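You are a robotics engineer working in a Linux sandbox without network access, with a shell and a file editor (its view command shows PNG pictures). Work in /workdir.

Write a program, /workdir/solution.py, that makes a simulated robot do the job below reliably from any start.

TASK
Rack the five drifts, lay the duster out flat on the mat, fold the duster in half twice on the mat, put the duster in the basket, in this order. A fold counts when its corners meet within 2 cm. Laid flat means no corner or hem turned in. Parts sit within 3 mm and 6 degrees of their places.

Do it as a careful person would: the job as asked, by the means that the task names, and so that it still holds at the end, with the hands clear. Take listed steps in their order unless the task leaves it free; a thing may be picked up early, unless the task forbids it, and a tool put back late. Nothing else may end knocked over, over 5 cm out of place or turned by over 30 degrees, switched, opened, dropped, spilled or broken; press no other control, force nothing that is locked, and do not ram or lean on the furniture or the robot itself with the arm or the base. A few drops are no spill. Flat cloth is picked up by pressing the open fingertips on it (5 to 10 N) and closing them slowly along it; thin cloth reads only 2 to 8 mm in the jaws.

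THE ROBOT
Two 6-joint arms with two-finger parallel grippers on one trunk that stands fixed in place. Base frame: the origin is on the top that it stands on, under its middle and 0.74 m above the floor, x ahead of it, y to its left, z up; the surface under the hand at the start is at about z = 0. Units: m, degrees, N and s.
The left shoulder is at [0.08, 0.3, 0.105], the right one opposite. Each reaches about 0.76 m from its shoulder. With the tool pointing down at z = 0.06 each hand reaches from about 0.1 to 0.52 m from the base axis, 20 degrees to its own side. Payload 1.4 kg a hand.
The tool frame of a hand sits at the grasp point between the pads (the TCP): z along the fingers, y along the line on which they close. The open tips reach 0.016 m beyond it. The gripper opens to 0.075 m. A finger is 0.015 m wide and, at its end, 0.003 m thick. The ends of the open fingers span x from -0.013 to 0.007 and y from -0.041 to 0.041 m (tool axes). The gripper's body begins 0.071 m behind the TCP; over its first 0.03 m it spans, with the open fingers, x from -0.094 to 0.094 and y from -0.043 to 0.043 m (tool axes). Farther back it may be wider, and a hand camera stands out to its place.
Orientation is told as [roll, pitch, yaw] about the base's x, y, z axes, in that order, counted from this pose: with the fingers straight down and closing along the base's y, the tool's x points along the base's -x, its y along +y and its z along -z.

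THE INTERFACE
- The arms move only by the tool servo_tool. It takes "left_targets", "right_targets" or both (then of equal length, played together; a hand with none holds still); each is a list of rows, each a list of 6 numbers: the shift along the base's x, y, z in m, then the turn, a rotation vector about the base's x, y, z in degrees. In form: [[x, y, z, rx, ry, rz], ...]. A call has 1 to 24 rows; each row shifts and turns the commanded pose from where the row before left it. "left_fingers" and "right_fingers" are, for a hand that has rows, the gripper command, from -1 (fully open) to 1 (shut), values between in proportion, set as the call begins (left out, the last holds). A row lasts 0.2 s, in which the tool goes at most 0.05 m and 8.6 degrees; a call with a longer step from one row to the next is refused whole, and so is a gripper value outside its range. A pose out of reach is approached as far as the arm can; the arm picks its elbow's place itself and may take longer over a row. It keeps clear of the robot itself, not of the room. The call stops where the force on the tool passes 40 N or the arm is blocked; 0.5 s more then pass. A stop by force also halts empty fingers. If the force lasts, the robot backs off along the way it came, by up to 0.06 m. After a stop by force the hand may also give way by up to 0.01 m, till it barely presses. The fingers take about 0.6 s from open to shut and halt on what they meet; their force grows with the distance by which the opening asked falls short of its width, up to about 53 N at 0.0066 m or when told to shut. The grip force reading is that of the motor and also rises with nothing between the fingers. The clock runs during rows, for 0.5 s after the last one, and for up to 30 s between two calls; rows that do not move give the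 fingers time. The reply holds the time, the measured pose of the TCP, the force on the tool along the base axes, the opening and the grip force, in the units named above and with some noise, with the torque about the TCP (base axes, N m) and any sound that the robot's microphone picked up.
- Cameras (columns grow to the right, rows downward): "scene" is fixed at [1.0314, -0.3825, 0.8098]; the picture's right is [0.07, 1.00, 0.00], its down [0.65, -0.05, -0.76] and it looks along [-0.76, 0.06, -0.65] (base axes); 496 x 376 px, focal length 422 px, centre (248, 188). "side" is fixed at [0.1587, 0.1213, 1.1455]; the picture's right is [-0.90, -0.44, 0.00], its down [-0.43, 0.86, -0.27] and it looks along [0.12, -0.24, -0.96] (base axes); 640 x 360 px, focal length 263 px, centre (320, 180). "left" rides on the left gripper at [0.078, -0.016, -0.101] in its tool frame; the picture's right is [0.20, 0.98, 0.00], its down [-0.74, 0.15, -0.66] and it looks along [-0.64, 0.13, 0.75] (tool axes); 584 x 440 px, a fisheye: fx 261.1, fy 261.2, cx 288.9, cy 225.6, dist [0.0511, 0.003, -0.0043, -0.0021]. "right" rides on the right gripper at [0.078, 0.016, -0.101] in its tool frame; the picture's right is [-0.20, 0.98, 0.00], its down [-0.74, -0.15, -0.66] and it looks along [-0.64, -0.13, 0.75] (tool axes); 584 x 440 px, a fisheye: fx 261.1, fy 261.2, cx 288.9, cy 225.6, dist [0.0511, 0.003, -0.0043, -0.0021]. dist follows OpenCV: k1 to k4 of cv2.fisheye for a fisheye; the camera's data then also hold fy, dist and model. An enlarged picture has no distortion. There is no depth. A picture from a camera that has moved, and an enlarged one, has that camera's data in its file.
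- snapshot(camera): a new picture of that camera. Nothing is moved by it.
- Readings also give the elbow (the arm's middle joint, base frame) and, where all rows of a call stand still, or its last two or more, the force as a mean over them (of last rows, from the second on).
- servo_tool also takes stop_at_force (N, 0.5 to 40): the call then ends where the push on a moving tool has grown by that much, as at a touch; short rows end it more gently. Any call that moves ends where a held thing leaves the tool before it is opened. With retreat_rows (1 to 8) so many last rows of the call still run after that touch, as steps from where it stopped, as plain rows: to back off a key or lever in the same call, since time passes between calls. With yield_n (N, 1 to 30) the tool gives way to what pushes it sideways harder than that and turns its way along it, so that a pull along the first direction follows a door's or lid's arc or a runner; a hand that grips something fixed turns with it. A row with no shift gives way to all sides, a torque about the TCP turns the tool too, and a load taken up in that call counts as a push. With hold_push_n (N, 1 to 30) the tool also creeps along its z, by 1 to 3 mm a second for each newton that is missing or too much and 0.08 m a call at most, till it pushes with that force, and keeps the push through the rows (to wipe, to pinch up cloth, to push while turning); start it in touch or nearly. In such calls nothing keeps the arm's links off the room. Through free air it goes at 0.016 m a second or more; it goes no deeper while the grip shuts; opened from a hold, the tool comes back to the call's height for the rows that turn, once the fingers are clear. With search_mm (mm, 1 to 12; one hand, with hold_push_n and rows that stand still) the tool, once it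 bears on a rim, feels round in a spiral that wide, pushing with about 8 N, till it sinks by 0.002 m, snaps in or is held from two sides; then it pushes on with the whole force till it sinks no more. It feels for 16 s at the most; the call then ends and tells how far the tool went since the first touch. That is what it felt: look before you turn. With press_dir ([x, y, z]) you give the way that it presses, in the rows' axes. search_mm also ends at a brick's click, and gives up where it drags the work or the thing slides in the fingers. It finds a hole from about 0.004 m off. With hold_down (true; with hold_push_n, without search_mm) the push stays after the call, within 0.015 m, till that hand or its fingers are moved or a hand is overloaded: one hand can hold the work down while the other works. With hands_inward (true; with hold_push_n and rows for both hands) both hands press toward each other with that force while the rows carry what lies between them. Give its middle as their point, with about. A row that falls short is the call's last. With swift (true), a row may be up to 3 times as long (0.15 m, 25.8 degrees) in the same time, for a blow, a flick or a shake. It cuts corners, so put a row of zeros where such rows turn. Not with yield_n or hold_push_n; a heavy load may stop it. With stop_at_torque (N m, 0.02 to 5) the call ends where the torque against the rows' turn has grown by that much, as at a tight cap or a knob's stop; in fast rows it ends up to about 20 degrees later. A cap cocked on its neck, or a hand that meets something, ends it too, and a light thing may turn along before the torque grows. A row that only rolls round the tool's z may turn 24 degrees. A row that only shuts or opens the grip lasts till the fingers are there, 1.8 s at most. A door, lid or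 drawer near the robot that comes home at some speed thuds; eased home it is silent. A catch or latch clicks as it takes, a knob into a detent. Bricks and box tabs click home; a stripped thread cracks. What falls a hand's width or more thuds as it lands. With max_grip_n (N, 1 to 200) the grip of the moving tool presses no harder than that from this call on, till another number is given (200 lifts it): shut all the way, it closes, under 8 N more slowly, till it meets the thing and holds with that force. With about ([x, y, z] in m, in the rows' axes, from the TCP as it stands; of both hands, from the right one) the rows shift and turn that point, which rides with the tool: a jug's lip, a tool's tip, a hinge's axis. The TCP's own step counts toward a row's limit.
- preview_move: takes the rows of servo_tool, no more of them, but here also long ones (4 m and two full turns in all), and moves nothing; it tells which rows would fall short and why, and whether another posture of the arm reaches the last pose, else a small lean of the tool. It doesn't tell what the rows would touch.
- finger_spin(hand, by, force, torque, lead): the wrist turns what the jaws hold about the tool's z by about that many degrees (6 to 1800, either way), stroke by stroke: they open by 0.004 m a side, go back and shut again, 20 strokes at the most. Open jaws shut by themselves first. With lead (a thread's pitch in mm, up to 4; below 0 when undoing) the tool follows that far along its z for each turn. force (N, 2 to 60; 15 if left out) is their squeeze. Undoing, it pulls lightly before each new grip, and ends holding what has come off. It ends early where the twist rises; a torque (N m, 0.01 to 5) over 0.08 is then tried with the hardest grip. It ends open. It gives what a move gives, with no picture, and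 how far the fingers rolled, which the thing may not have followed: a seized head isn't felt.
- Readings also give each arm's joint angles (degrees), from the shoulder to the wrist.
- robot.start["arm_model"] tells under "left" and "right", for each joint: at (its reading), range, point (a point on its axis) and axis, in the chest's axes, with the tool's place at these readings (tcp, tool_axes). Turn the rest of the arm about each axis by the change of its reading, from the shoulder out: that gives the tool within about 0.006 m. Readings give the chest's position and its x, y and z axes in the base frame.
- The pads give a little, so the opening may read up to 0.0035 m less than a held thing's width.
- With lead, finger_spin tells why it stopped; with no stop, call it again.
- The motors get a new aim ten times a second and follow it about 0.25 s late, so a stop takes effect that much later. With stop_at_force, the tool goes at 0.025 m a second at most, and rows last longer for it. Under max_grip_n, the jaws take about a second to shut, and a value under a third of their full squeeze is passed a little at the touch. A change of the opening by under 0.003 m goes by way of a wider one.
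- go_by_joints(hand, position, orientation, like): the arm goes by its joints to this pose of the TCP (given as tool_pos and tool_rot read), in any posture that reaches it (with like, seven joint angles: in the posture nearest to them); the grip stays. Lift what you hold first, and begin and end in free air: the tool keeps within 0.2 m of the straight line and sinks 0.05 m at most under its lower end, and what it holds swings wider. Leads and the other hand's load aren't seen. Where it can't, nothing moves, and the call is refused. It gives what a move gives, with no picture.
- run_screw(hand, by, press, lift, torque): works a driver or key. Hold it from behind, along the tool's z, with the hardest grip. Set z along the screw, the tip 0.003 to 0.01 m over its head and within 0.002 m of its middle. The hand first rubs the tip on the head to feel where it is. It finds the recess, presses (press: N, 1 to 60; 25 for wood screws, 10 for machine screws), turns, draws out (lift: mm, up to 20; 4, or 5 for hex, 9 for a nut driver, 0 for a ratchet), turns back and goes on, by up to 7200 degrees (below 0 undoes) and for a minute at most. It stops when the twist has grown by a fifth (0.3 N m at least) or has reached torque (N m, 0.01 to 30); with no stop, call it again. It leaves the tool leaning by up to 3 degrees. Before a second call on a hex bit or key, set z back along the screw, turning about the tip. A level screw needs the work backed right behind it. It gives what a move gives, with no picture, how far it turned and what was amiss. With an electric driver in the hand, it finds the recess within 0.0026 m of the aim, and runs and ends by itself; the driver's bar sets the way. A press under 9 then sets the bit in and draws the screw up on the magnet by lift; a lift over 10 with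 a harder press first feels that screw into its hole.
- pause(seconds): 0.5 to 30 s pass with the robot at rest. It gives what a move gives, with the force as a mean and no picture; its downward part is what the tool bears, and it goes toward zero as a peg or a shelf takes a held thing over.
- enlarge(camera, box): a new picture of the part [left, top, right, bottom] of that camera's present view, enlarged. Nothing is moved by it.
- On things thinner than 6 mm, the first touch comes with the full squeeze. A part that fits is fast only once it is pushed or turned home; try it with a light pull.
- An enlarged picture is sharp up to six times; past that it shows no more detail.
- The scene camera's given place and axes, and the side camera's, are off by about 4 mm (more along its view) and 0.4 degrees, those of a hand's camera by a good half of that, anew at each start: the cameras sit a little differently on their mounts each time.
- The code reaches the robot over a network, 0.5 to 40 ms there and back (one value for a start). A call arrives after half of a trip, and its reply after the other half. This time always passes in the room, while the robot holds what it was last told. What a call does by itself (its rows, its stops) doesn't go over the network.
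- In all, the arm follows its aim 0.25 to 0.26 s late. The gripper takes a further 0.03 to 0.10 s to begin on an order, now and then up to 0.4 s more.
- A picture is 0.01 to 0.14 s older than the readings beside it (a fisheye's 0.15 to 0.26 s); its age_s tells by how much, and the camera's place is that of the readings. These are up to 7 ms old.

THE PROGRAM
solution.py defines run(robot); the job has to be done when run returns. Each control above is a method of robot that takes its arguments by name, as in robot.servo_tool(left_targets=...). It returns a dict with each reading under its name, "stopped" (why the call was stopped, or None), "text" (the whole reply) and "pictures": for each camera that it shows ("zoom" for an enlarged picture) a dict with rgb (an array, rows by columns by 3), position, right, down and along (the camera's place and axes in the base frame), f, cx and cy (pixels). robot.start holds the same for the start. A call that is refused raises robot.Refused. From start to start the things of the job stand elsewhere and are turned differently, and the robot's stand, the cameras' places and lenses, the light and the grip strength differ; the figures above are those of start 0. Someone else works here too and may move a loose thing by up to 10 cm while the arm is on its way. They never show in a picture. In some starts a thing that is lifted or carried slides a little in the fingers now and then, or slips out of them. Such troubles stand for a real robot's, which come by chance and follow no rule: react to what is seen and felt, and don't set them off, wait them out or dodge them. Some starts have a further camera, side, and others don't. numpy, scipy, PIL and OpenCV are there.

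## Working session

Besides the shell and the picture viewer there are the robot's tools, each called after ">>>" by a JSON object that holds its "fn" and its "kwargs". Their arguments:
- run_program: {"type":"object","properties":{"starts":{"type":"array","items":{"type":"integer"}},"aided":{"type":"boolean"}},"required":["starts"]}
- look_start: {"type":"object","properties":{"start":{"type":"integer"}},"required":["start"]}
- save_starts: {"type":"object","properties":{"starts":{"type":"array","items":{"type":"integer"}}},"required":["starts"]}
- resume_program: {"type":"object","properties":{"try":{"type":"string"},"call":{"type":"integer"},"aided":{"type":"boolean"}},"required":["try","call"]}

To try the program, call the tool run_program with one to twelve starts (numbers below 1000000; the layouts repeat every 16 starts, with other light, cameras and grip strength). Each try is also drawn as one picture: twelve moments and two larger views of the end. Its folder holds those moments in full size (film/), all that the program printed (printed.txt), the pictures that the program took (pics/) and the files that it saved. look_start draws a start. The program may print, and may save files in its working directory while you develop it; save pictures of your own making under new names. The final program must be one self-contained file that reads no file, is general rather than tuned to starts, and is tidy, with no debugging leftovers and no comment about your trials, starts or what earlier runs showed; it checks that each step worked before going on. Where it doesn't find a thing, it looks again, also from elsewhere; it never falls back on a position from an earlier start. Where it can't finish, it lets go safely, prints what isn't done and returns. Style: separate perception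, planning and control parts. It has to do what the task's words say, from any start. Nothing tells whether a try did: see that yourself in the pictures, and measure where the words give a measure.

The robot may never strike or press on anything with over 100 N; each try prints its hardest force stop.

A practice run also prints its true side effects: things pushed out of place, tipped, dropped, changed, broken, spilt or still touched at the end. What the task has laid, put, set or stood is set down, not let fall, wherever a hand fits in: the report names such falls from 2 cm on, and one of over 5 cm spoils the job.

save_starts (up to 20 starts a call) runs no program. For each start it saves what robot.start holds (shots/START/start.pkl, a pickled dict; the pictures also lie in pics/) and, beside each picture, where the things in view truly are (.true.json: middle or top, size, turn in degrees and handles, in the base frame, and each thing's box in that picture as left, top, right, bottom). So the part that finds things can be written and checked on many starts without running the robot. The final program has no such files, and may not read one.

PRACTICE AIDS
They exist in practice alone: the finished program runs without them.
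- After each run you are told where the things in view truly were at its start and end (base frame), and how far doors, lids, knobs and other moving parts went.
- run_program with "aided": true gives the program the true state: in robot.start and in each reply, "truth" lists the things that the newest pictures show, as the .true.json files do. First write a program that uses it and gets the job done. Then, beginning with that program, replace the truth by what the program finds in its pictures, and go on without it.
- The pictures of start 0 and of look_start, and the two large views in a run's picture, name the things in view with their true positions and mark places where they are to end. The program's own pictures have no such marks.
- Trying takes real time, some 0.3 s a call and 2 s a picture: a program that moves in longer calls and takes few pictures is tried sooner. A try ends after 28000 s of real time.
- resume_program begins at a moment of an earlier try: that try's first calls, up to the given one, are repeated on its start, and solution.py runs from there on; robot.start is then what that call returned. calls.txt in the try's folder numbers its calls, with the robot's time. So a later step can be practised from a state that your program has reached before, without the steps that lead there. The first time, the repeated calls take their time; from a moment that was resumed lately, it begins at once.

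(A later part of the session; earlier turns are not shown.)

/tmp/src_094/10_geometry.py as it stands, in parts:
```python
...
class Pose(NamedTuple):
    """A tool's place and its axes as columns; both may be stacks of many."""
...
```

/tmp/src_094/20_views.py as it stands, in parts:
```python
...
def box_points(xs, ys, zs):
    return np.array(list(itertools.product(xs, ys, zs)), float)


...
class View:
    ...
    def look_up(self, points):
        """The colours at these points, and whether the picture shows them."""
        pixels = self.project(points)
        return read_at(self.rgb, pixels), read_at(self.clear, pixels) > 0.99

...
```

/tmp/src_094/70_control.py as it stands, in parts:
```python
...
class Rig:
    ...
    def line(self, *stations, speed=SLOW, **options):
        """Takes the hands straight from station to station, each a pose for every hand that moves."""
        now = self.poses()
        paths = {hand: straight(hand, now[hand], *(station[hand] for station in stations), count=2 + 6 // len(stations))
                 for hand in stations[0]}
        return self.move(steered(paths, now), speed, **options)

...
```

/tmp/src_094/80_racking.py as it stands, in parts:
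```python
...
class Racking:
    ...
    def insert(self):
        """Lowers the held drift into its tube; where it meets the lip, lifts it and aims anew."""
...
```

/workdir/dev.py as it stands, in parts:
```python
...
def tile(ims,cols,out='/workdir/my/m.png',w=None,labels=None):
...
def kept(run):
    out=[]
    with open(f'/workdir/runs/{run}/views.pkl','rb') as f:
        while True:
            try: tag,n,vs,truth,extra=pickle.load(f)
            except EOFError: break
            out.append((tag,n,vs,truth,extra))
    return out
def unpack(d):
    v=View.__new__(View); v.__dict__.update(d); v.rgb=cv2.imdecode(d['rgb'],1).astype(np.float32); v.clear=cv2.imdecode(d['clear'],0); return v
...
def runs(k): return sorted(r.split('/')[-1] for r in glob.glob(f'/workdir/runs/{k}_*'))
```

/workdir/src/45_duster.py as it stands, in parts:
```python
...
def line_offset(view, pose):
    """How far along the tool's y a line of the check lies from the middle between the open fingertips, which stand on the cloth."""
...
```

```bash
cd /workdir && ls -d */ | head -30; ls -d tries/09[5-9]* tries/10* 2>/dev/null; cat show; cat shown; cat folds; grep -h "SAY\|OPEN\|OVER\|QUART" tries/100_*/log.txt | cut -c1-200; tail -3 tries/100_*/calls.txt
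```

```text
__pycache__/
exp/
my/
pics/
runs/
shots/
src/
start0/
#!/bin/bash
cd /workdir; r=$(ls runs | tail -1); echo $r; cut -c1-170 runs/$r/log.txt | grep -v -e "'name'" -e " press " -e " drag " -e " down " -e "SAY real"; python3 - <<F
from dev import *
film('$r',cols=${1:-4},w=${2:-380})
F
#!/bin/bash
# ./shown N cols w : last N runs
cd /workdir; R=$(ls runs | tail -$1)
for r in $R; do echo $r; cut -c1-170 runs/$r/log.txt | grep -v -e "'name'" -e " press " -e " drag " -e " down " -e "SAY real" -e "STATE TRUE" -e " area " $X; done
python3 - <<F
from dev import *
R=[(unpack(vs[0]).rgb,f'{run[:3]} {run[9:]} #{n} {tag}') for run in """$R""".split() for tag,n,vs,tr,ex in kept(run) if tag in ('z','tip','aim','basket')]
tile([r[0] for r in R],${2:-4},w=${3:-380},labels=[r[1] for r in R])
F
date
#!/bin/bash
# ./folds N cols w : fold logs + top views of the last N runs (or R="run ..." ./folds)
cd /workdir; R=${R:-$(ls runs | tail -$1)}
for r in $R; do echo $r; grep -e OPEN -e OVER -e QUART -e BASKET -e SCOOPED -e "SAY [^r]" -e STOPPED -e Error -e PATTED runs/$r/log.txt | cut -c1-150 | sed 's/, /,/g'; done
python3 - <<F
from dev import *
I=[];L=[]
for run in """$R""".split():
    for tag,n,vs,tr,ex in kept(run):
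        if tag in ('fold','fold_again','basket'):
            c=flat_place(Mat(Frame(**ex['mat']))); ch=Chart.around(ex['basket']['centre'] if tag=='basket' else c+[0.06,0.0 if tag=='fold' else 0.08],0.18 if tag=='fold' else 0.14,0.001)
            I.append(top(unpack(vs[0]),ch,0.008)); L.append(f'{run[9:]} #{n} {tag}')
        elif tag=='z': I.append(unpack(vs[0]).rgb); L.append(f'{run[9:]} #{n}')
tile(I,${2:-6},w=${3:-260},labels=L)
F
dategrep: tries/100_*/log.txt: No such file or directory
tail: cannot open 'tries/100_*/calls.txt' for reading: No such file or directory
```

```bash
cd /workdir && cat dev.py | head -150; cat exp/r0.py; sed -n 1,240p src/10_geometry.py
```

```text
"""offline helpers"""
import glob,pickle,sys,json,time
for _f in sorted(glob.glob('/workdir/src/*.py')): exec(compile(open(_f).read(),_f,'exec'))
np.set_printoptions(suppress=True,linewidth=200,precision=4)
def shots(run):
    out=[]
    with open(f'/workdir/runs/{run}/shots.pkl','rb') as f:
        while True:
            try: tag,cam,pic,st=pickle.load(f)
            except EOFError: break
            pic['rgb']=cv2.imdecode(pic['rgb'],1); out.append((tag,cam,pic,st))
    return out
def pose_of(st,h): return Pose(np.array(st[h+'_tool_pos']),Rotation.from_euler('xyz',st[h+'_tool_rot'],degrees=True).as_matrix()@FINGERS_DOWN)
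def view_of(pic,st):
    v=View(pic)
    for h in HANDS: v.hide(arm_parts(h,pose_of(st,h),st[h+"_grip_width"],False))
    return v
def tile(ims,cols,out='/workdir/my/m.png',w=None,labels=None):
    ims=[np.ascontiguousarray(np.clip(i,0,255).astype(np.uint8)) for i in ims]
    ims=[np.dstack([i]*3) if i.ndim==2 else i for i in ims]
    if w: ims=[cv2.resize(i,(w,i.shape[0]*w//i.shape[1]),interpolation=cv2.INTER_AREA) for i in ims]
    if labels:
        for i,l in zip(ims,labels): cv2.putText(i,str(l),(2,11),0,0.4,(0,0,0),2); cv2.putText(i,str(l),(2,11),0,0.4,(255,255,255),1)
    H=max(i.shape[0] for i in ims);W=max(i.shape[1] for i in ims)
    ims=[np.pad(i,((0,H-i.shape[0]),(0,W-i.shape[1]),(0,0))) for i in ims]
    while len(ims)%cols: ims.append(ims[0]*0)
    cv2.imwrite(out,np.vstack([np.hstack(ims[i:i+cols]) for i in range(0,len(ims),cols)])[:,:,::-1])
def true(st,name): return next(t for t in st['truth'] if t['name'].startswith(name))
def kept(run):
    out=[]
    with open(f'/workdir/runs/{run}/views.pkl','rb') as f:
        while True:
            try: tag,n,vs,truth,extra=pickle.load(f)
            except EOFError: break
            out.append((tag,n,vs,truth,extra))
    return out
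def unpack(d):
    v=View.__new__(View); v.__dict__.update(d); v.rgb=cv2.imdecode(d['rgb'],1).astype(np.float32); v.clear=cv2.imdecode(d['clear'],0); return v
def top(v,chart,z=0.004):
    rgb,sh=v.look_up(at_height(chart.places(),z)); return rgb*(0.45+0.55*sh[...,None])
def states(run,which=(0,),w=230,tag_='state',cell=0.0015):
    ims=[];lab=[]
    for tag,n,vs,truth,ex in kept(run):
        if tag!=tag_: continue
        c=ex['mat']['centre']; ch=Chart(c-[0.17,0.27],c+[0.28,0.3],cell)
        for k in which:
            im=np.ascontiguousarray(top(unpack(vs[k]),ch))
            for i,p in enumerate(truth.get('duster',{}).get('own_corners',[])): cv2.putText(im,str(i),tuple((ch.pixel(p)+[-6,6]).astype(int).tolist()),0,0.6,(0,160,255),2)
            ims.append(im); lab.append(f'{run[9:]} #{n} {truth.get("duster",{}).get("lies_open","")}')
    return ims,lab
def pic(path):
    d=json.load(open(path[:-4]+'.json')); d['rgb']=cv2.imread(path)[:,:,::-1]; return View(d)
NAMES=['red','purple','blue','green','orange']
def rack_of(ex): return Rack(Frame(**ex['rack']))
def true_drifts(tr,rack):
    r0=np.array(tr['mat']['top'][:2])+[-0.005,-0.335]
    return [(Drift(i,at_height(rack.frame.to_base(np.array(tr[n+' bearing drift']['centre'][:2])-r0),tr[n+' bearing drift']['centre'][2]),UP),tr[n+' bearing drift']['tilt']) for i,n in enumerate(NAMES)]
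def raws(run,k=0,tag_='state'):
    R=[(unpack(vs[k]).rgb,f'{run[9:]} #{n} {tr.get("duster",{}).get("lies_open","")}') for tag,n,vs,tr,ex in kept(run) if tag==tag_ and len(vs)>k]
    return [r[0] for r in R],[r[1] for r in R]
def state(run,n0):
    for tag,n,vs,tr,ex in kept(run):
        if n==n0 and tag=='state':
            mat=Mat(Frame(**ex['mat'])); views=[unpack(v) for v in vs]
            return find_duster(views,mat,rack_of(ex)),mat,views,tr
def replay(move,mat,verbose=True):
    now={h:lookout(h,mat) for h in HANDS}; now.update({h:g.pose.moved(0.03*UP) for h,g in move.grips.items()})
    for stations in move.stretches:
        paths={h:straight(h,now[h],*(s[h] for s in stations),count=2+6//len(stations)) for h in stations[0]}
        paths=steered(paths,now)
        for i in range(len(paths[RIGHT])):
            now={**now,**{h:p[i] for h,p in paths.items()}}
            if verbose: print(' '.join(f'{h[0]} {now[h].at(TIP).round(2)} {joint_angles(h,now[h]).round().astype(int)} b{gap_to_body(h,now[h]):.3f}' for h in paths),f'gap {gap_between_arms(now):.3f}')
        if verbose: print()
def story(run):
    """top views of the states, labelled with the move that led to each"""
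    import re
    ev=[(int(m[1]),(m[3] or 's')[0]+('!' if m[4]=='False' else '')) for m in re.finditer(r'#(\d+)\] (MOVED (\w+) (\w+)|STROKED)',open(f'/workdir/runs/{run}/log.txt').read())]
    ims,lab=states(run); out=[]
    for l in lab:
        n=int(l.split('#')[1].split()[0]); b=[k for m,k in ev if m<n]; out.append(l+' '+(b[-1].upper() if b else ''))
    return ims,out
def film(run,cols=4,w=420,k=0):
    R=[(unpack(vs[min(k,len(vs)-1)]).rgb,f'{run[9:]} #{n} {tag}') for tag,n,vs,tr,ex in kept(run)]
    tile([r[0] for r in R],cols,w=w,labels=[r[1] for r in R])
def cached():
    for run,n,chart,bits,shape,ex,tr,b in pickle.load(open('/tmp/states.pkl','rb')):
        mask=np.unpackbits(bits)[:shape[0]*shape[1]].reshape(shape).astype(bool)
        yield run,n,Outline(chart,mask,[],CLOTH_LEVEL),Mat(Frame(**ex['mat'])),tr,Basket(Frame(np.array(b['centre'][:2]),b['yaw']))
def worst(move,mat):
    now={h:lookout(h,mat) for h in HANDS}; now.update({h:g.pose.moved(0.03*UP) for h,g in move.grips.items()}); out=[]
    for stations in move.stretches:
        paths=steered({h:straight(h,now[h],*(s[h] for s in stations),count=2+6//len(stations)) for h in stations[0]},now)
        c=timed({h:joint_angles(h,Pose.stacked([now[h]]+p)) for h,p in paths.items()},0.14); P={h:tool_pose(h,a) for h,a in c.items()}
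        out.append((min(gap_to_body(h,p).min() for h,p in P.items()),min(joint_room(h,p).min() for h,p in P.items()),gap_between_arms({**now,**P}).min()))
        now={**now,**{h:p[-1] for h,p in paths.items()}}
    return np.array(out)
def stories(run,starts,low=0.0,per=12,cols=6,w=260,skip=0):
    I=[];L=[]
    for s in starts:
        ims,lab=story(f'{run}_start{s}')
        sel=[(i,l[:-1]+'b' if l[-1]=='S' else l) for k,(i,l) in enumerate(zip(ims,lab)) if (float(l.split()[2])>low or l[-1] in 'DE') and not (k+1<len(lab) and lab[k+1].split()[-1]==l.split()[-1] and l.split()[-1] in 'EH' and float(lab[k+1].split()[2])>0.5)][skip:skip+per]
        pad=-len(sel)%cols
        I+=[i for i,l in sel]+[sel[0][0]*0]*pad; L+=[l for i,l in sel]+['']*pad
    tile(I,cols,w=w,labels=L)
def moves(run):
    """(kind, n of state before, n of last state before the next pinch move, open before, open after)"""
    import re
    txt=open(f'/workdir/runs/{run}/log.txt').read()
    mv=[(int(m[1]),m[2]) for m in re.finditer(r'#(\d+)\] MOVED (\w+)',txt)]
    st=[(n,tr.get('duster',{}).get('lies_open')) for tag,n,vs,tr,ex in kept(run) if tag=='state']
    out=[]
    for (n,k),(n2,_) in zip(mv,mv[1:]+[(1e9,'')]):
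        b=[s for s in st if s[0]<=n][-1]; a=[s for s in st if n<s[0]<=n2]
        if a: out.append((k,b,a))
    return out
def tops(run,ns,cell=0.0016):
    out={}
    for tag,n,vs,truth,ex in kept(run):
        if tag=='state' and n in ns:
            c=flat_place(Mat(Frame(**ex['mat']))); ch=Chart(c-[0.19,0.24],c+[0.21,0.24],cell); im=np.ascontiguousarray(top(unpack(vs[0]),ch))
            for i,p in enumerate(truth.get('duster',{}).get('own_corners',[])): cv2.putText(im,str(i),tuple((ch.pixel(np.minimum(p[:2],0.47))+[-6,6]).astype(int).tolist()),0,0.6,(0,160,255),2)
            out[n]=(im,f'{run[9:]} #{n} {truth.get("duster",{}).get("lies_open","")}')
    return [out[n] for n in ns]
def runs(k): return sorted(r.split('/')[-1] for r in glob.glob(f'/workdir/runs/{k}_*'))
def true_drift(i,rack):
    t=SPY.truth.get(DRIFT_NAMES[i]+' bearing drift')
    if t and 'mat' in SPY.truth: return at_height(rack.frame.to_base(np.array(t['centre'][:2])-SPY.truth['mat']['top'][:2]+[0.005,0.335]),t['centre'][2]),t['tilt']
    return np.full(3,np.nan),None
mm=lambda v:(1000*np.asarray(v)).round(1).tolist()
def after(cls,name):
    old=getattr(cls,name)
    def deco(f):
        def g(s,*a,**k):
            r=old(s,*a,**k); f(s,r,*a,**k); return r
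        setattr(cls,name,g)
    return deco
_print=print
def print(*a,**k):
    if 'file' in k or str(a[0]).startswith(('real','CRASH','Not','Done')): _print(*a,**k)
    if 'file' not in k: log('SAY',*a)
@after(Racking,'survey')
def _(s,r): log('SURVEY',s.rack.filled*1,[(i,round(1000*float(np.nan_to_num(length(d.centre-true_drift(i,s.rack)[0])))),round(float(np.degrees(np.arccos(d.axis[2]))))) for i,d in s.drifts.items() if not s.rack.filled[i]])
@after(Racking,'between_fingers')
def _(s,r,d,doubt):
    P=s.rig.pose(RIGHT); t,tl=true_drift(d.index,s.rack); b=(r or d.in_tool(P)).in_base(P)
    log('  FING',d.index,'NONE' if r is None else '','chg',mm(b.foot-d.foot),'err',mm(b.centre-t),'tilt',tl,round(float(np.degrees(np.arccos(min(1,b.axis[2])))),1),'slant',round(slant(b.in_tool(P))),'head',mm(b.in_tool(P).head))
@after(Rig,'line')
def _(s,r,*a,**k):
    R=globals().get('RK')
    if R and R.held and k.get('speed')==CREEP: log('  DOWN',mm(R.held.in_base(s.pose(RIGHT)).foot-at_height(R.rack.socket(R.held.index),0)),SPY.last['right_wrist_force'])
@after(Racking,'__init__')
def _(s,r,*a): globals()['RK']=s
"""Racks five bearing drifts, lays a duster flat, folds it twice and puts it in a basket.

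The parts of this file, in order: geometry, perception, planning, control and the job itself.
Lengths are in metres and angles in degrees; places are in the robot's base frame.
"""
import copy
import itertools
import re
from dataclasses import dataclass
from typing import NamedTuple

import cv2
import numpy as np
from scipy import ndimage
from scipy.interpolate import BPoly
from scipy.optimize import least_squares
from scipy.spatial.transform import Rotation

# ======================================================================================
# Geometry
# ======================================================================================

LEFT, RIGHT = HANDS = ("left", "right")
OTHER = {LEFT: RIGHT, RIGHT: LEFT}
UP = np.array([0.0, 0.0, 1.0])
FINGERS_DOWN = np.diag([-1.0, 1.0, -1.0])

FOOT = {LEFT: np.array([0.06, 0.3]), RIGHT: np.array([0.06, -0.3])}
MIRROR = {LEFT: -1.0, RIGHT: 1.0}
SHOULDER_OUT, SHOULDER_UP = 0.02, 0.105
UPPER_ARM, FOREARM, WRIST_LINK = 0.264, 0.2523, 0.074
FOREARM_CRANK = np.radians(13.77)
WRIST_IN_TOOL = np.array([-0.044, 0.0, -0.1663])
JOINT_LOW = np.array([-148.0, -88.0, 33.0, -88.0, 2.0, -118.0])
JOINT_HIGH = np.array([173.0, 118.0, 175.0, 88.0, 178.0, 118.0])
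JAW_SPAN = 0.075
TIP = np.array([-0.002, 0.0, 0.016])


def unit(v):
    v = np.asarray(v, float)
    return v / np.maximum(np.linalg.norm(v, axis=-1, keepdims=True), 1e-12)


def length(v):
    return np.linalg.norm(v, axis=-1)


def dot(a, b):
    return np.sum(a * b, axis=-1)


def column(values):
    return np.asarray(values, float)[..., None]


def at_height(xy, z):
    """The point or points xy, put at height z."""
    xy = np.asarray(xy, float)
    return np.stack(np.broadcast_arrays(xy[..., 0], xy[..., 1], z), axis=-1)


def bearing(v):
    return np.degrees(np.arctan2(np.asarray(v)[..., 1], np.asarray(v)[..., 0]))


def heading(angle):
    return np.stack([np.cos(np.radians(angle)), np.sin(np.radians(angle))], axis=-1)


def across(v):
    """The level vector or vectors v, turned a quarter turn to the left."""
    return np.stack([-v[..., 1], v[..., 0]], axis=-1)


def wrap(angle, period=360.0):
    return (angle + period / 2) % period - period / 2


def turn(rotvec):
    """The rotation matrix for a rotation vector, or for each of many."""
    rotvec = np.asarray(rotvec, float)
    return Rotation.from_rotvec(rotvec.reshape(-1, 3), degrees=True).as_matrix().reshape(rotvec.shape + (3,))


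def turn_between(start, end):
    return Rotation.from_matrix(end @ np.swapaxes(start, -1, -2)).as_rotvec(degrees=True)


def leaning(lean, towards):
    """The turn that swings downward fingers by `lean` towards the bearing `towards`."""
    return turn(column(lean) * at_height(-across(heading(towards)), 0.0))


def attitude(yaw, lean=0.0):
    """Tool axes with a level closing line, the fingers leaning towards the bearing `yaw`."""
    return leaning(lean, yaw) @ turn(column(yaw) * UP) @ FINGERS_DOWN


def arm_bearing(hand, point):
    return bearing(np.asarray(point)[..., :2] - FOOT[hand])


class Pose(NamedTuple):
    """A tool's place and its axes as columns; both may be stacks of many."""
    position: np.ndarray
    axes: np.ndarray

    @classmethod
    def placing(cls, local, point, axes):
        """The pose with these axes that puts the point `local` of the tool at `point`."""
        return cls(point - axes @ local, axes)

    @classmethod
    def stacked(cls, poses):
        return cls(*map(np.array, zip(*poses)))

    def item(self, index):
        return Pose(self.position[index], self.axes[index])

    def at(self, local):
        return self.position + self.axes @ local

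    def to_local(self, points):
        return (points - self.position) @ self.axes

    def moved(self, shift):
        return Pose(self.position + shift, self.axes)

    def changed(self, step):
        """The pose after a step: a shift, then a rotation vector."""
        return Pose(self.position + step[..., :3], turn(step[..., 3:]) @ self.axes)

    def step_to(self, other):
        return np.concatenate([other.position - self.position, turn_between(self.axes, other.axes)], axis=-1)


@dataclass
class Frame:
    """A place and a turn on the table."""
    centre: np.ndarray
    yaw: float

    def to_base(self, local):
        local = np.asarray(local, float)
        axis = heading(self.yaw)
        return self.centre + local[..., :1] * axis + local[..., 1:2] * across(axis)

    def to_local(self, points):
        axis = heading(self.yaw)
        return (np.asarray(points)[..., :2] - self.centre) @ np.stack([axis, across(axis)], axis=1)

    def corners(self, size):
        """The corners of a rectangle of this size, anticlockwise."""
        return self.to_base(np.array([[-1, -1], [1, -1], [1, 1], [-1, 1]]) * np.asarray(size) / 2)


def joint_angles(hand, pose):
    """The six joint angles for a tool pose; the elbow is straight where the arm is too short."""
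    wrist, fingers = pose.at(WRIST_IN_TOOL), pose.axes[..., 2]
    out = at_height(unit(wrist[..., :2] - FOOT[hand]), 0.0)
    pitch = np.arctan2(dot(fingers, out), fingers[..., 2]) % (2 * np.pi)
    side = np.arcsin(np.clip(dot(fingers[..., :2], across(out)), -1, 1))
    r = length(wrist[..., :2] - FOOT[hand]) - SHOULDER_OUT - WRIST_LINK * np.sin(pitch)
    h = wrist[..., 2] - SHOULDER_UP - WRIST_LINK * np.cos(pitch)
    bend = np.arccos(np.clip((r * r + h * h - UPPER_ARM ** 2 - FOREARM ** 2) / (2 * UPPER_ARM * FOREARM), -1, 1))
    shoulder = np.arctan2(r, h) - np.arctan2(FOREARM * np.sin(bend), UPPER_ARM + FOREARM * np.cos(bend))
    elbow = bend + FOREARM_CRANK
    unrolled = column(np.cos(pitch)) * out - column(np.sin(pitch)) * UP
    roll = np.arctan2(-dot(unrolled, pose.axes[..., 1]), dot(unrolled, pose.axes[..., 0]))
    sign = MIRROR[hand]
    angles = (sign * np.radians(bearing(out)), shoulder, elbow, pitch - shoulder - elbow,
              np.pi / 2 - sign * side, sign * roll)
    return np.degrees(np.stack(angles, axis=-1))


def arm_shape(hand, angles):
    """For six joint angles: the shoulder, the elbow and two points of the wrist, and the tool's pose."""
    sign = MIRROR[hand]
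    out = at_height(heading(sign * np.asarray(angles)[..., 0]), 0.0)
    _, shoulder, elbow, nod, side, roll = column(np.moveaxis(np.radians(angles), -1, 0))
    pitch, side = shoulder + elbow + nod, sign * (np.pi / 2 - side)
    points = [at_height(FOOT[hand], SHOULDER_UP) + SHOULDER_OUT * out]
    for link, slope in ((UPPER_ARM, shoulder), (FOREARM, shoulder + elbow - FOREARM_CRANK), (WRIST_LINK, pitch)):
        points.append(points[-1] + link * (np.sin(slope) * out + np.cos(slope) * UP))
    z = np.cos(side) * unit(points[3] - points[2]) + np.sin(side) * at_height(across(out), 0.0)
    unrolled = np.cos(pitch) * out - np.sin(pitch) * UP
    x = np.cos(roll) * unrolled + np.sin(sign * roll) * np.cross(z, unrolled)
    return points, Pose.placing(WRIST_IN_TOOL, points[3], np.stack([x, np.cross(z, x), z], axis=-1))


def tool_pose(hand, angles):
    return arm_shape(hand, angles)[1]


def jacobian(hand, angles):
    """The tool's step for a degree of each joint, as columns."""
    return 100 * tool_pose(hand, angles).step_to(tool_pose(hand, angles + 0.01 * np.eye(6))).T


def joint_room(hand, pose):
    """How far the joint nearest to its end is from it; below zero for a pose out of reach."""
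    angles = joint_angles(hand, pose)
    return np.minimum(angles - JOINT_LOW, JOINT_HIGH - angles).min(axis=-1)


HAND_BALLS = np.array([[0.09, 0.0, -0.116, 0.042], [0.03, 0.0, -0.145, 0.02], [-0.044, 0.0, -0.14, 0.04],
                       *([x, y, -0.085, 0.032] for x in (-0.074, -0.02) for y in (-0.03, 0.03)),
                       [-0.03, 0.0, -0.035, 0.03], [0.0, 0.0, 0.0, 0.02]])
ARM_RADIUS, FOOT_RADIUS = 0.037, 0.058
TRUNK_BALLS = np.array([[0.0, 0.0, 0.02, 0.055], *([0.0, 0.0, z, 0.035] for z in np.arange(0.08, 0.6, 0.05))])


def balls_of(hand, pose):
    """Balls (x, y, z, radius) that cover the foot with the upper arm, the forearm with the wrist, and the hand."""
    points = arm_shape(hand, joint_angles(hand, pose))[0]
    points = [np.broadcast_to(at_height(FOOT[hand], 0.02), points[0].shape)] + points
    links = [np.linspace(a, b, count, axis=-2) for a, b, count in zip(points, points[1:], (3, 8, 6, 2))]
    upper, lower = (np.insert(np.concatenate(links[i:i + 2], axis=-2), 3, ARM_RADIUS, axis=-1) for i in (0, 2))
    upper[..., :4, 3] = FOOT_RADIUS
    gripper = np.stack([np.insert(pose.at(ball[:3]), 3, ball[3], axis=-1) for ball in HAND_BALLS], axis=-2)
    return upper, lower, gripper


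def gap_between(balls, others):
    a, b = balls[..., :, None, :], others[..., None, :, :]
    return (length(a[..., :3] - b[..., :3]) - a[..., 3] - b[..., 3]).min(axis=(-1, -2))


def gap_to_body(hand, pose):
    """The room between a hand and its own upper arm, or between the arm and the trunk."""
    upper, lower, gripper = balls_of(hand, pose)
    return np.minimum(gap_between(upper, gripper), gap_between(np.concatenate([lower, gripper], axis=-2), TRUNK_BALLS))


def gap_between_arms(poses):
    """The room between the two arms; the hands, whose corners stick out of their balls, count as closer."""
    left, right = (balls_of(hand, poses[hand]) for hand in HANDS)
    return np.minimum(gap_between(np.concatenate(left, axis=-2), np.concatenate(right, axis=-2)),
                      gap_between(left[2], right[2]) - 0.024)
```

```bash
cd /workdir && for r in runs/088* runs/09[0-2]* runs/09[7-9]* runs/10*; do echo $r; grep -h "OPEN\|OVER\|QUART" $r/log.txt | cut -c1-170 | sed 's/, /,/g'; tail -1 $r/calls.txt; done; cat exp/x1.py exp/s2.py
```

```text
runs/088_start102
[578s #34]   OPEN 0 [0.4,3.4] true [-1.0,-2.0,-6.0] upper err [5.8,-4.2]
[578s #34]   OPEN 1 [1.5,3.4] true [0.0,0.0,-5.0] upper err [2.1,-6.3]
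[589s #43]   OVER [0.0,6.3] crease 6.3 [[-3,5,4],[-6,6,7],[-16,6,8],[-4,2,19]] max 17 xy 13
[589s #43]   QUART False 37 [157.5,165.0] 0.235 [[4,0,4],[1,1,7],[-9,1,8],[3,-3,19]] max 17 xy 13
[598s #52]   OVER [0.0,6.3] crease 6.3 [[-3,5,4],[-6,6,7],[-18,7,7],[-3,-1,20]] max 21 xy 17
[598s #52]   QUART False 33 [159.0,168.0] 0.244 [[5,1,4],[2,2,7],[-10,3,7],[5,-5,20]] max 21 xy 17
[606s #60]   OVER [0.0,6.3] crease 6.3 [[-3,5,4],[-6,6,7],[-20,6,8],[-5,-3,20]] max 21 xy 17
[606s #60]   QUART False 36 [159.3,170.3] 0.245 [[5,2,4],[2,3,7],[-12,3,8],[3,-7,20]] max 21 xy 17
[613s #68]   OVER [0.0,0.3] crease 0.3 [[-3,5,4],[-5,6,7],[-24,5,9],[-6,-3,20]] max 23 xy 21
[613s #68]   QUART False 36 [160.5,169.5] 0.246 [[7,2,4],[5,3,7],[-15,2,9],[4,-6,20]] max 23 xy 21
[620s #76]   OVER [0.0,3.3] crease 3.3 [[-3,5,4],[-5,6,7],[-20,5,8],[-3,-4,20]] max 23 xy 19
[620s #76]   QUART False 34 [159.0,169.5] 0.248 [[5,2,4],[3,3,7],[-12,2,8],[5,-7,20]] max 23 xy 19
[633s #86]   QUART True 8 [163.5,169.5] 0.254 [[5,2,4],[3,3,7],[-12,2,8],[5,-7,19]] max 22 xy 19
[677s #117]   QUART False 7 [161.9,180.8] 0.261 [[1,3,5],[5,4,10],[3,8,11],[-8,-16,18]] max 27 xy 26
[677s #118]   QUART True 7 [159.6,175.8] 0.254 [[1,3,5],[5,4,10],[3,8,11],[-8,-16,18]] max 27 xy 26
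519 677.3 s enlarge
runs/090_start102
[578s #7]   OPEN 0 [2.0,3.0] true [-1.0,-2.0,-6.0] upper err [2.2,-4.5]
[578s #7]   OPEN 1 [2.8,3.0] true [0.0,0.0,-5.0] upper err [1.4,-6.6]
[592s #17]   OVER [7.0,1.3] crease 1.4 [[-3,5,4],[-4,6,7],[-26,7,7],[1,6,15]] max 28 xy 27
[592s #17]   QUART True 3 [162.0,163.5] 0.267 [[5,-1,4],[4,0,7],[-18,1,7],[9,0,15]] max 28 xy 27
[605s #27]   QUART True 5 [159.6,164.3] 0.262 [[5,-1,4],[4,0,7],[-18,1,7],[10,0,15]] max 29 xy 28
[626s #42]   QUART True 4 [159.7,165.2] 0.263 [[4,-1,4],[3,0,7],[-19,1,7],[11,-1,14]] max 31 xy 30
477 626.4 s snapshot
runs/091_start102
[578s #7]   OPEN 0 [2.0,3.0] true [-1.0,-2.0,-6.0] upper err [1.9,-4.4]
[578s #7]   OPEN 1 [1.5,3.0] true [0.0,0.0,-5.0] upper err [1.9,-6.5]
[591s #17]   OVER [0.0,25.1] crease 25.1 [[-3,5,4],[-3,6,8],[-12,2,8],[-10,1,19]] max 17 xy 10
[591s #17]   QUART True 8 [153.4,164.3] 0.235 [[4,2,4],[4,3,8],[-5,-2,8],[-3,-3,19]] max 17 xy 10
[604s #27]   QUART True 4 [161.6,163.6] 0.271 [[4,2,4],[4,3,8],[-5,-1,9],[-3,-3,19]] max 17 xy 10
[625s #42]   QUART True 4 [162.0,163.7] 0.27 [[2,2,4],[2,3,7],[-6,-1,8],[1,-4,14]] max 12 xy 9
477 625.6 s snapshot
runs/092_start102
[578s #6]   OPEN 0 [2.2,3.4] true [-1.0,-2.0,-6.0] upper err [2.9,-3.2]
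[578s #6]   OPEN 1 [1.5,3.4] true [0.0,0.0,-5.0] upper err [2.0,-6.6]
[597s #28]   OVER [0.0,13.0] crease 13.0 [[-3,5,4],[0,-2,7],[-26,-50,7],[-4,6,8]] max 60 xy 60
[597s #28]   QUART False 35 [154.5,168.0] 0.245 [[5,15,4],[8,8,7],[-18,-40,7],[4,16,8]] max 60 xy 60
[610s #48]   OVER [17.3,4.7] crease -5.0 [[-3,5,4],[-5,6,5],[-3,9,6],[10,5,10]] max 16 xy 15
[610s #48]   QUART True 8 [166.5,171.0] 0.263 [[-3,-1,4],[-5,0,5],[-3,3,6],[10,-1,10]] max 16 xy 15
[622s #58]   QUART True 8 [162.0,171.0] 0.267 [[-3,-1,4],[-4,0,5],[-3,3,6],[10,-1,10]] max 15 xy 14
493 623.2 s snapshot
runs/097_start122
[508s #34]   OPEN 0 [30.4,6.5] true [36.0,11.0,-10.0] upper err [-3.1,11.8]
[508s #34]   OPEN 1 [5.7,7.7] true [2.0,14.0,-11.0] upper err [0.4,9.8]
448 508.6 s snapshot
runs/098_start122
[504s #34]   OPEN 0 [1.1,-15.2] true [-2.0,-16.0,-7.0] upper err [-0.8,11.4]
[504s #34]   OPEN 1 [16.3,-14.5] true [12.0,-30.0,-8.0] upper err [-0.2,10.6]
448 504.4 s snapshot
runs/099_start122
[508s #34]   OPEN 0 [-0.2,-5.5] true [-18.0,-2.0,-3.0] upper err [-5.4,12.3]
[508s #34]   OPEN 1 [-0.2,-5.5] true [17.0,-1.0,0.0] upper err [18.3,9.0]
[524s #57]   OVER [-22.7,27.8] crease 36.6 [[-17,-6,4],[-1,-7,4],[-16,4,5],[-40,-24,8]] max 43 xy 43
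[524s #57]   QUART False 31 [158.4,159.5] 0.229 [[2,2,4],[18,1,4],[3,12,5],[-22,-16,8]] max 43 xy 43
471 524.4 s snapshot
runs/100_start122
[520s #50]   OPEN 0 [0.2,-13.9] true [-12.0,-13.0,-15.0] upper err [-2.3,13.1]
[520s #50]   OPEN 1 [0.2,-13.9] true [-11.0,-41.0,-1.0] upper err [1.3,10.3]
[536s #73]   OVER [0.0,51.5] crease 51.5 [[-20,15,4],[-6,-4,4],[-46,-61,6],[-13,-42,15]] max 80 xy 80
[536s #73]   QUART False 5 [159.0,160.5] 0.215 [[1,38,4],[15,19,4],[-25,-38,6],[8,-19,15]] max 80 xy 80
487 536.2 s snapshot
runs/101_start122
[510s #46]   OPEN 0 [30.1,7.0] true [33.0,9.0,-11.0] upper err [-4.8,10.9]
[510s #46]   OPEN 1 [3.5,7.5] true [1.0,15.0,-9.0] upper err [0.2,10.4]
460 510.3 s snapshot
def neck_pose(h,neck,yaw,lean): return within_reach(h, Pose.placing(TIP, at_height(neck.centre, CLOTH_LEVEL+0.0001*abs(lean)), attitude(yaw,lean)))
def gath(D,h,neck,yaw,lean):
    rig=D.rig
    D.hover_over({h:neck_pose(h,neck,yaw,lean)},JAW_SPAN)
    view=rig.look_closer(h,at_height(neck.centre,CLOTH_LEVEL),0.08); keep('aim',[view],**ex(D))
    n=find_duster([view],D.mat,D.rack,CLOTH_LEVEL+0.004).neck(neck.yaw); log('NECK',mm(neck.centre),mm(n.centre))
    D.touch_down({h:neck_pose(h,n,yaw,lean)}); D.shut_on_cloth([h]); return n
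def main(robot):
    D=setup(robot); rig=D.rig; o=D.survey()
    n=gath(D,RIGHT,o.neck(160.),-20,0)
    def st(x,y,z,yaw=-20,lean=0): return {RIGHT:holding_at(RIGHT,np.array([x,y]),z,yaw,lean,yaw)}
    for aa in ([(0.27,-0.24,0.12),(0.36,-0.27,0.22,-20,-20),(0.38,-0.28,0.26,-20,-20)],[(0.375,-0.28,0.2,-20,-20),(0.33,-0.265,0.15,-20,-15)],[(0.25,-0.235,0.07),(0.2,-0.215,0.016)]):
        D.carry([st(*a) for a in aa]); zoom(D,r=0.16,p=rig.pose(RIGHT).at(TIP)*[1,1,0.5]+[0.04,0,0],cams=('scene',LEFT)); show(rig,RIGHT)
    D.release([RIGHT],0.025); D.survey()
VAR=dict(out=225,flip=-90,diag=135,lean=20,k=dict(opening=0.055),first=[([-0.04,0.05],0.04,-25),([-0.045,0.13],0.05,-60),([0.0,0.22],0.07,-100)],then=[([-0.14,0.1],0.11,-20),([-0.07,0.02],0.12,-20),([0.0,-0.008],0.11,0),([0.06,0],0.07,0),([0.08,0],0.02,0)])
def rel(tag=''):
    c=np.array(SPY.truth['duster']['own_corners']); log(tag,(1000*(c-at_height(c.mean(axis=0)[:2],0.0))).round().astype(int).tolist(),'max',round(1000*max(length(a-b) for a in c for b in c)),SPY.truth['duster']['lies_open'])
def sweep(D,edge,d,yaw,opening=0.06,out=0.012,push=8,tilt=5,share=1.0,rows=6):
    rig=D.rig; P=dict(PINCH_PUSH,hold_push_n=push)
    pose=lambda e:within_reach(RIGHT,Pose.placing(TIP,at_height(e+(opening/2-out)*d,CLOTH_LEVEL),leaning(tilt,bearing(d))@attitude(yaw)))
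    D.hover_over({RIGHT:pose(edge)},JAW_SPAN)
    view=rig.look_closer(RIGHT,at_height(edge,CLOTH_LEVEL),0.08)
    e2=find_duster([view],D.mat,D.rack,CLOTH_LEVEL+0.002).outermost(bearing(-d)); log('edge',mm(edge),mm(e2))
    if length(e2-edge)<0.012: edge=e2
    D.touch_down({RIGHT:pose(edge)},opening); rig.hold([RIGHT],rows=5,**P)
    def tl():
        log('   tilt',round(float(np.degrees(np.arcsin(rig.pose(RIGHT).axes[:2,2]@d))),1),'inset',mm((rig.pose(RIGHT).at(TIP)[:2]-edge)@d),'w',rig.opening(RIGHT),SPY.last['right_grasp_force'])
        keep('z',[rig.look_closer(RIGHT,rig.pose(RIGHT).at(TIP),0.06)])
    tl()
    r=rig.servo({RIGHT:[[*(share*d*opening/2/rows),0,0,0,0]]*rows},0.0,**P); rig.arms[RIGHT].take_readings(r)
    D.holding.add(RIGHT); D.lift([RIGHT],0.025,opening=0.0); tl()
    rig.withdraw({LEFT: overlooking(LEFT, 45)})
def main(robot):
    log(VAR)
    D=setup(robot); rig=D.rig; o=D.survey(); PHASE[0]='x'
    def Z(tag='',p=None): keep('z',[rig.look_closer('scene',rig.pose(RIGHT).at(TIP)*[1,1,0.5] if p is None else at_height(p,0.01),0.2)]); rel(tag)
    yaw=VAR['out']+VAR['flip']
    sweep(D,o.outermost(VAR['out']),-heading(VAR['out']),yaw,**VAR.get('k',{})); Z('gathered'); c=rig.pose(RIGHT).at(TIP)[:2]
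    diagonal=Frame(D.basket.frame.centre,VAR['diag']+wrap(D.basket.frame.yaw,90)); L=VAR.get('lean',0)
    for xy,z,t in VAR["first"]: D.carry([{RIGHT:holding_at(RIGHT,c+xy,z,yaw+t,L,VAR['out']+t+180)}]); Z()
    for xy,z,t in VAR['then']: D.carry([{RIGHT:holding_at(RIGHT,diagonal.to_base(xy),z,diagonal.yaw+VAR['flip']+t,L*(z>0.03),diagonal.yaw+t+180)}]); Z()
    D.release([RIGHT],0.025); rig.withdraw({RIGHT:lookout(RIGHT,D.mat)}); Z('end',D.basket.frame.centre)
```

```bash
cd /workdir && grep -h "SAY" runs/101*/log.txt | cut -c1-170; ./var b1 "centre=1,w=0.06"
```

```text
[482s #20]   SAY line [314.4, -152.3, 6.4] x offset -0.0
[482s #22]   SAY line [302.8, -426.6, 5.1] x offset -6.5
[498s #33] SAY left near/far [134.8, 137.1] [20.8, 5.4, -133.1] [32.8, 3.4, -133.1]
[498s #33] SAY right near/far [152.8, 130.1] [-23.9, -24.0, -149.0] [0.1, -36.0, -125.0]
[500s #36] SAY left near/far [122.9, 135.6] [82.3, 1.0, -91.3] [109.3, -1.0, -80.3]
[500s #36] SAY right near/far [104.5, 131.3] [57.0, -27.7, -83.1] [94.0, -36.7, -84.1]
[503s #39] SAY left near/far [142.9, 144.3] [142.7, 7.2, 0.9] [142.7, 20.2, -8.1]
[503s #39] SAY right near/far [133.7, 165.4] [129.0, -35.0, 2.7] [163.0, -27.0, -8.3]
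[510s #46] SAY real 69 cpu 5
```

>>> {"fn": "resume_program", "kwargs": {"try": "096_start122", "call": 414, "aided": true}}

```text
start 122: the program ran to its end; ended at 514 s after 50 calls; force stops 0; side effects: duster is still touched; picture: runs/102_start122/film.png
truly, at the start (base frame, m): red bearing drift middle [0.448, -0.59, 0.025], turned -13.0 degrees; purple bearing drift middle [0.331, -0.599, 0.025], turned 35.0 degrees; blue bearing drift middle [0.282, -0.725, 0.025], turned -172.0 degrees; green bearing drift middle [0.322, -0.54, 0.025], turned 99.0 degrees; orange bearing drift middle [0.421, -0.654, 0.025], turned 47.0 degrees; duster middle [0.21, -0.313, 0.023], its own corners [[0.149, -0.327, 0.005], [0.118, -0.255, 0.009], [0.226, -0.354, 0.048], [0.298, -0.379, 0.004]], 23% lying open; mat top [0.22, -0.3, 0.003], turned 90.0 degrees; cloth basket top [0.304, 0.116, 0.004], turned 77.0 degrees; basket middle [0.304, 0.116, 0.02], turned 77.0 degrees; clipboard middle [-0.105, -0.72, 0.009], turned 176.0 degrees
truly, at the end (base frame, m): red bearing drift middle [0.227, -0.683, 0.033], turned -37.0 degrees; purple bearing drift middle [0.227, -0.635, 0.033], turned 20.0 degrees; blue bearing drift middle [0.227, -0.587, 0.033], turned -172.0 degrees; green bearing drift middle [0.175, -0.663, 0.033], turned 35.0 degrees; orange bearing drift middle [0.175, -0.607, 0.033], turned 17.0 degrees; duster middle [0.323, -0.295, 0.008], its own corners [[0.376, -0.459, 0.004], [0.411, -0.44, 0.012], [0.395, -0.131, 0.004], [0.382, -0.176, 0.017]], 52% lying open; mat top [0.22, -0.3, 0.003], turned 90.0 degrees; cloth basket top [0.304, 0.116, 0.004], turned 77.0 degrees; basket middle [0.304, 0.116, 0.02], turned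 77.0 degrees
real 80 cpu 6
```

```bash
cd /workdir && ./shown 1 4 380
```

```text
102_start122
[470s #10] MOVED fold True {'left': ([314.9, -158.7], -92, 20, 0.055, 18), 'right': ([299.2, -427.0], -93, 0, 0.055, 7)}
[482s #20]   SAY line [313.9, -156.1, 5.4] x offset 2.0
[482s #22]   SAY line [299.4, -425.6, 5.8] x offset -4.2
[485s #26]   SAY line [293.3, -423.9, 5.3] x offset 2.0
[498s #31]   shut {'left': (0.0025, 5.5), 'right': (0.0021, 51.6)}
[501s #37] SAY left near/far [128.7, 141.6] [-0.3, -0.4, -128.7] [9.7, 20.6, -139.7]
[501s #37] SAY right near/far [131.3, 152.8] [-13.6, -40.7, -124.1] [9.4, -26.7, -150.1]
[501s #38] z TRUE [[0.436, -0.455, 0.027], [0.456, -0.44, 0.001], [0.463, -0.125, 0.02], [0.453, -0.146, 0.03]] 0.11 0.167
[501s #38] 01:36 23:25 open 0.11
[503s #40] SAY left near/far [105.5, 121.0] [67.0, -31.7, -75.0] [83.0, 13.3, -87.0]
[503s #40] SAY right near/far [116.2, 129.2] [66.3, -42.3, -85.6] [95.3, -21.3, -84.6]
[503s #41] z TRUE [[0.436, -0.454, 0.004], [0.465, -0.433, 0.005], [0.455, -0.13, 0.001], [0.439, -0.175, 0.013]] 0.31 0.102
[503s #41] 01:36 23:49 open 0.31
[506s #43] SAY left near/far [136.5, 146.8] [133.6, -28.1, 3.9] [145.6, 16.9, -8.1]
[506s #43] SAY right near/far [136.8, 166.1] [129.3, -43.6, -9.4] [164.3, -24.6, -0.4]
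[506s #44] z TRUE [[0.376, -0.459, 0.004], [0.411, -0.44, 0.013], [0.395, -0.13, 0.004], [0.383, -0.175, 0.016]] 0.52 0.028
[506s #44] 01:41 23:48 open 0.52
[514s #50]   OPEN 0 [0.7, -12.2] true [-35.0, -19.0, -8.0] upper err [-0.9, 11.7]
[514s #50]   OPEN 1 [0.7, -12.2] true [13.0, 45.0, -13.0] upper err [15.6, 57.6]
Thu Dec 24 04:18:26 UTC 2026
```

View /workdir/my/m.png

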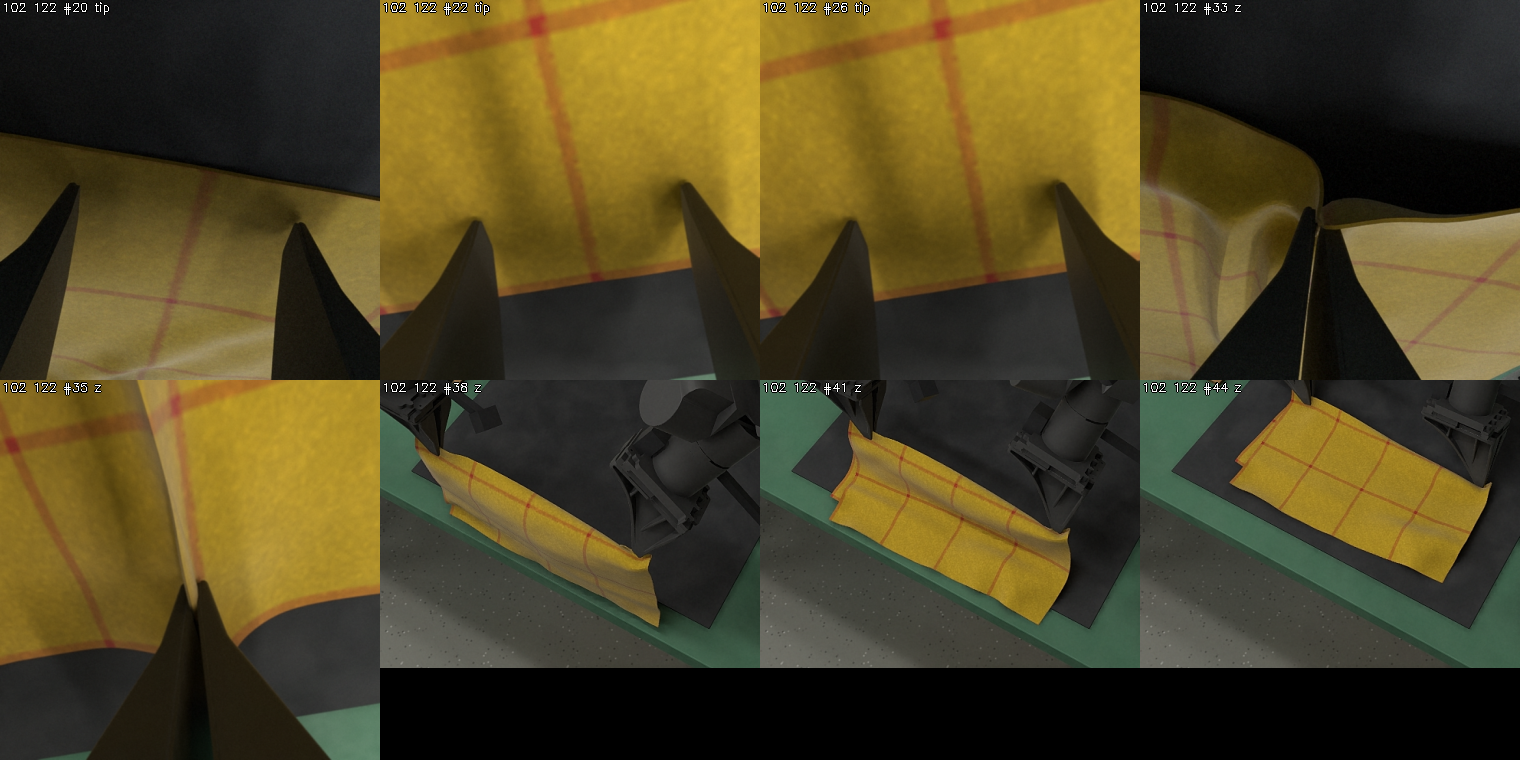

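```bash
cd /workdir && cat > /tmp/a.py <<'E'
import sys; sys.path.insert(0,'/workdir')
from dev import *
I=[];L=[]
for run in runs('100')+runs('101')+runs('102'):
    for tag,n,vs,tr,ex in kept(run):
        if tag!='tip' or 'pose' not in ex: continue
        v=unpack(vs[0]); p=Pose(*ex['pose'])
        xs,ys=np.linspace(-0.05,0.04,181),np.linspace(-0.05,0.05,201)
        pts=p.position+box_points(xs,ys,(0.016,))@p.axes.T
        im=np.ascontiguousarray(v.look_up(pts.reshape(len(xs),len(ys),3))[0]*1.4)
        im=cv2.resize(im,None,fx=2,fy=2)
        cv2.line(im,(201,0),(201,400),(0,255,255),1); cv2.line(im,(0,201),(400,201),(0,255,255),1)
        I.append(im); L.append(f'{run[:3]} #{n} {1000*line_offset(v,p):.1f}')
tile(I,4,w=380,labels=L)
E
python3 /tmp/a.py; sed -n 1,154p src/20_views.py | grep -n "def \|class "; grep -n "class ArmError" -A75 src/30_mat.py
```

```text
7:def box_points(xs, ys, zs):
14:def hand_parts(opening):
23:def camera_parts(hand):
30:def points_within(corners, count=5):
37:class Chart:
44:    def around(cls, centre, reach, cell):
49:    def places(self):
53:    def place(self, pixels):
56:    def pixel(self, places):
60:def read_at(image, pixels):
67:def mean_over(image, window):
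72:class View:
75:    def __init__(self, picture):
92:    def project(self, points):
97:    def rays(self, pixels):
102:    def on_level(self, pixels, z):
106:    def look_up(self, points):
111:    def hide(self, parts, margin=4):
120:    def camera_after(self, step, pivot):
126:def meet_level(origin, rays, z):
130:def greenness(rgb):
134:def yellowness(rgb):
138:def arm_parts(hand, pose, opening, with_camera=True):
148:def peak_offsets(scores, offsets):
193:class ArmError:
194-    """A Kalman filter for the difference between an arm's readings and its true pose.
195-
196-    Its values: the play of each joint, the offset of each joint, the sag of three joints,
197-    the shift of the foot, and the shift and turn of the hand's camera on its mount.
198-    """
199-    DOUBT = np.array([0.25, 0.25, 0.25, 0.3, 0.4, 0.3] + [1.0, 1.3, 1.3, 3.0, 3.0, 3.0] + [3.0, 3.0, 1.0]
200-                     + [0.01] * 3 + [0.002] * 3 + [0.25] * 3)
201-
202-    def __init__(self, hand):
203-        self.hand = hand
204-        self.values = np.zeros(len(self.DOUBT))
205-        self.spread = np.diag(self.DOUBT ** 2)
206-
207-    def effects(self, read):
208-        """The step of the tool's camera for a unit of each value, as columns."""
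209-        angles = joint_angles(self.hand, read)
210-        joints = jacobian(self.hand, angles)
211-        points = np.array(arm_shape(self.hand, angles)[0])
212-        load, shoulder, elbow = length(np.array([(points[3] + read.position) / 2, *points[:2]])[:, :2] - FOOT[self.hand])
213-        sag = joints[:, 1:4] * [load - shoulder, load - elbow, np.sin(np.radians(angles[1:4].sum()))]
214-        return np.hstack([joints, joints, sag, np.eye(6, 3), np.kron(np.eye(2), read.axes)])
215-
216-    def of_tool(self, read):
217-        """The step from a tool pose as it is read to the true one."""
218-        return self.effects(read)[:, :-6] @ self.values[:-6]
219-
220-    def forget_play(self, travel):
221-        """Accounts for the joints having moved by `travel`."""
222-        kept = np.append(np.exp(-travel / 4.0), np.ones(len(self.DOUBT) - 6))
223-        self.values *= kept
224-        self.spread = np.outer(kept, kept) * self.spread + np.diag((1 - kept ** 2) * self.DOUBT ** 2)
225-
226-    def loosen(self):
227-        """Accounts for the pictures being tied to another slab from now on."""
228-        self.spread = self.spread + np.diag((0.4 * self.DOUBT) ** 2)
229-
230-    def learn(self, view, read, slab):
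231-        """Corrects a view of the hand's camera, and learns from the correction."""
232-        effects = self.effects(read)
233-        guess, spread = effects @ self.values, effects @ self.spread @ effects.T
234-        if slab is None:
235-            view.position, view.axes = view.camera_after(guess, read.position)
236-            return
237-        step, left_over = tie(view, slab, read.position, guess, spread)
238-        gain = self.spread @ effects.T @ np.linalg.inv(spread)
239-        self.values = self.values + gain @ (step - guess)
240-        self.spread = self.spread - gain @ (spread - left_over) @ gain.T
```

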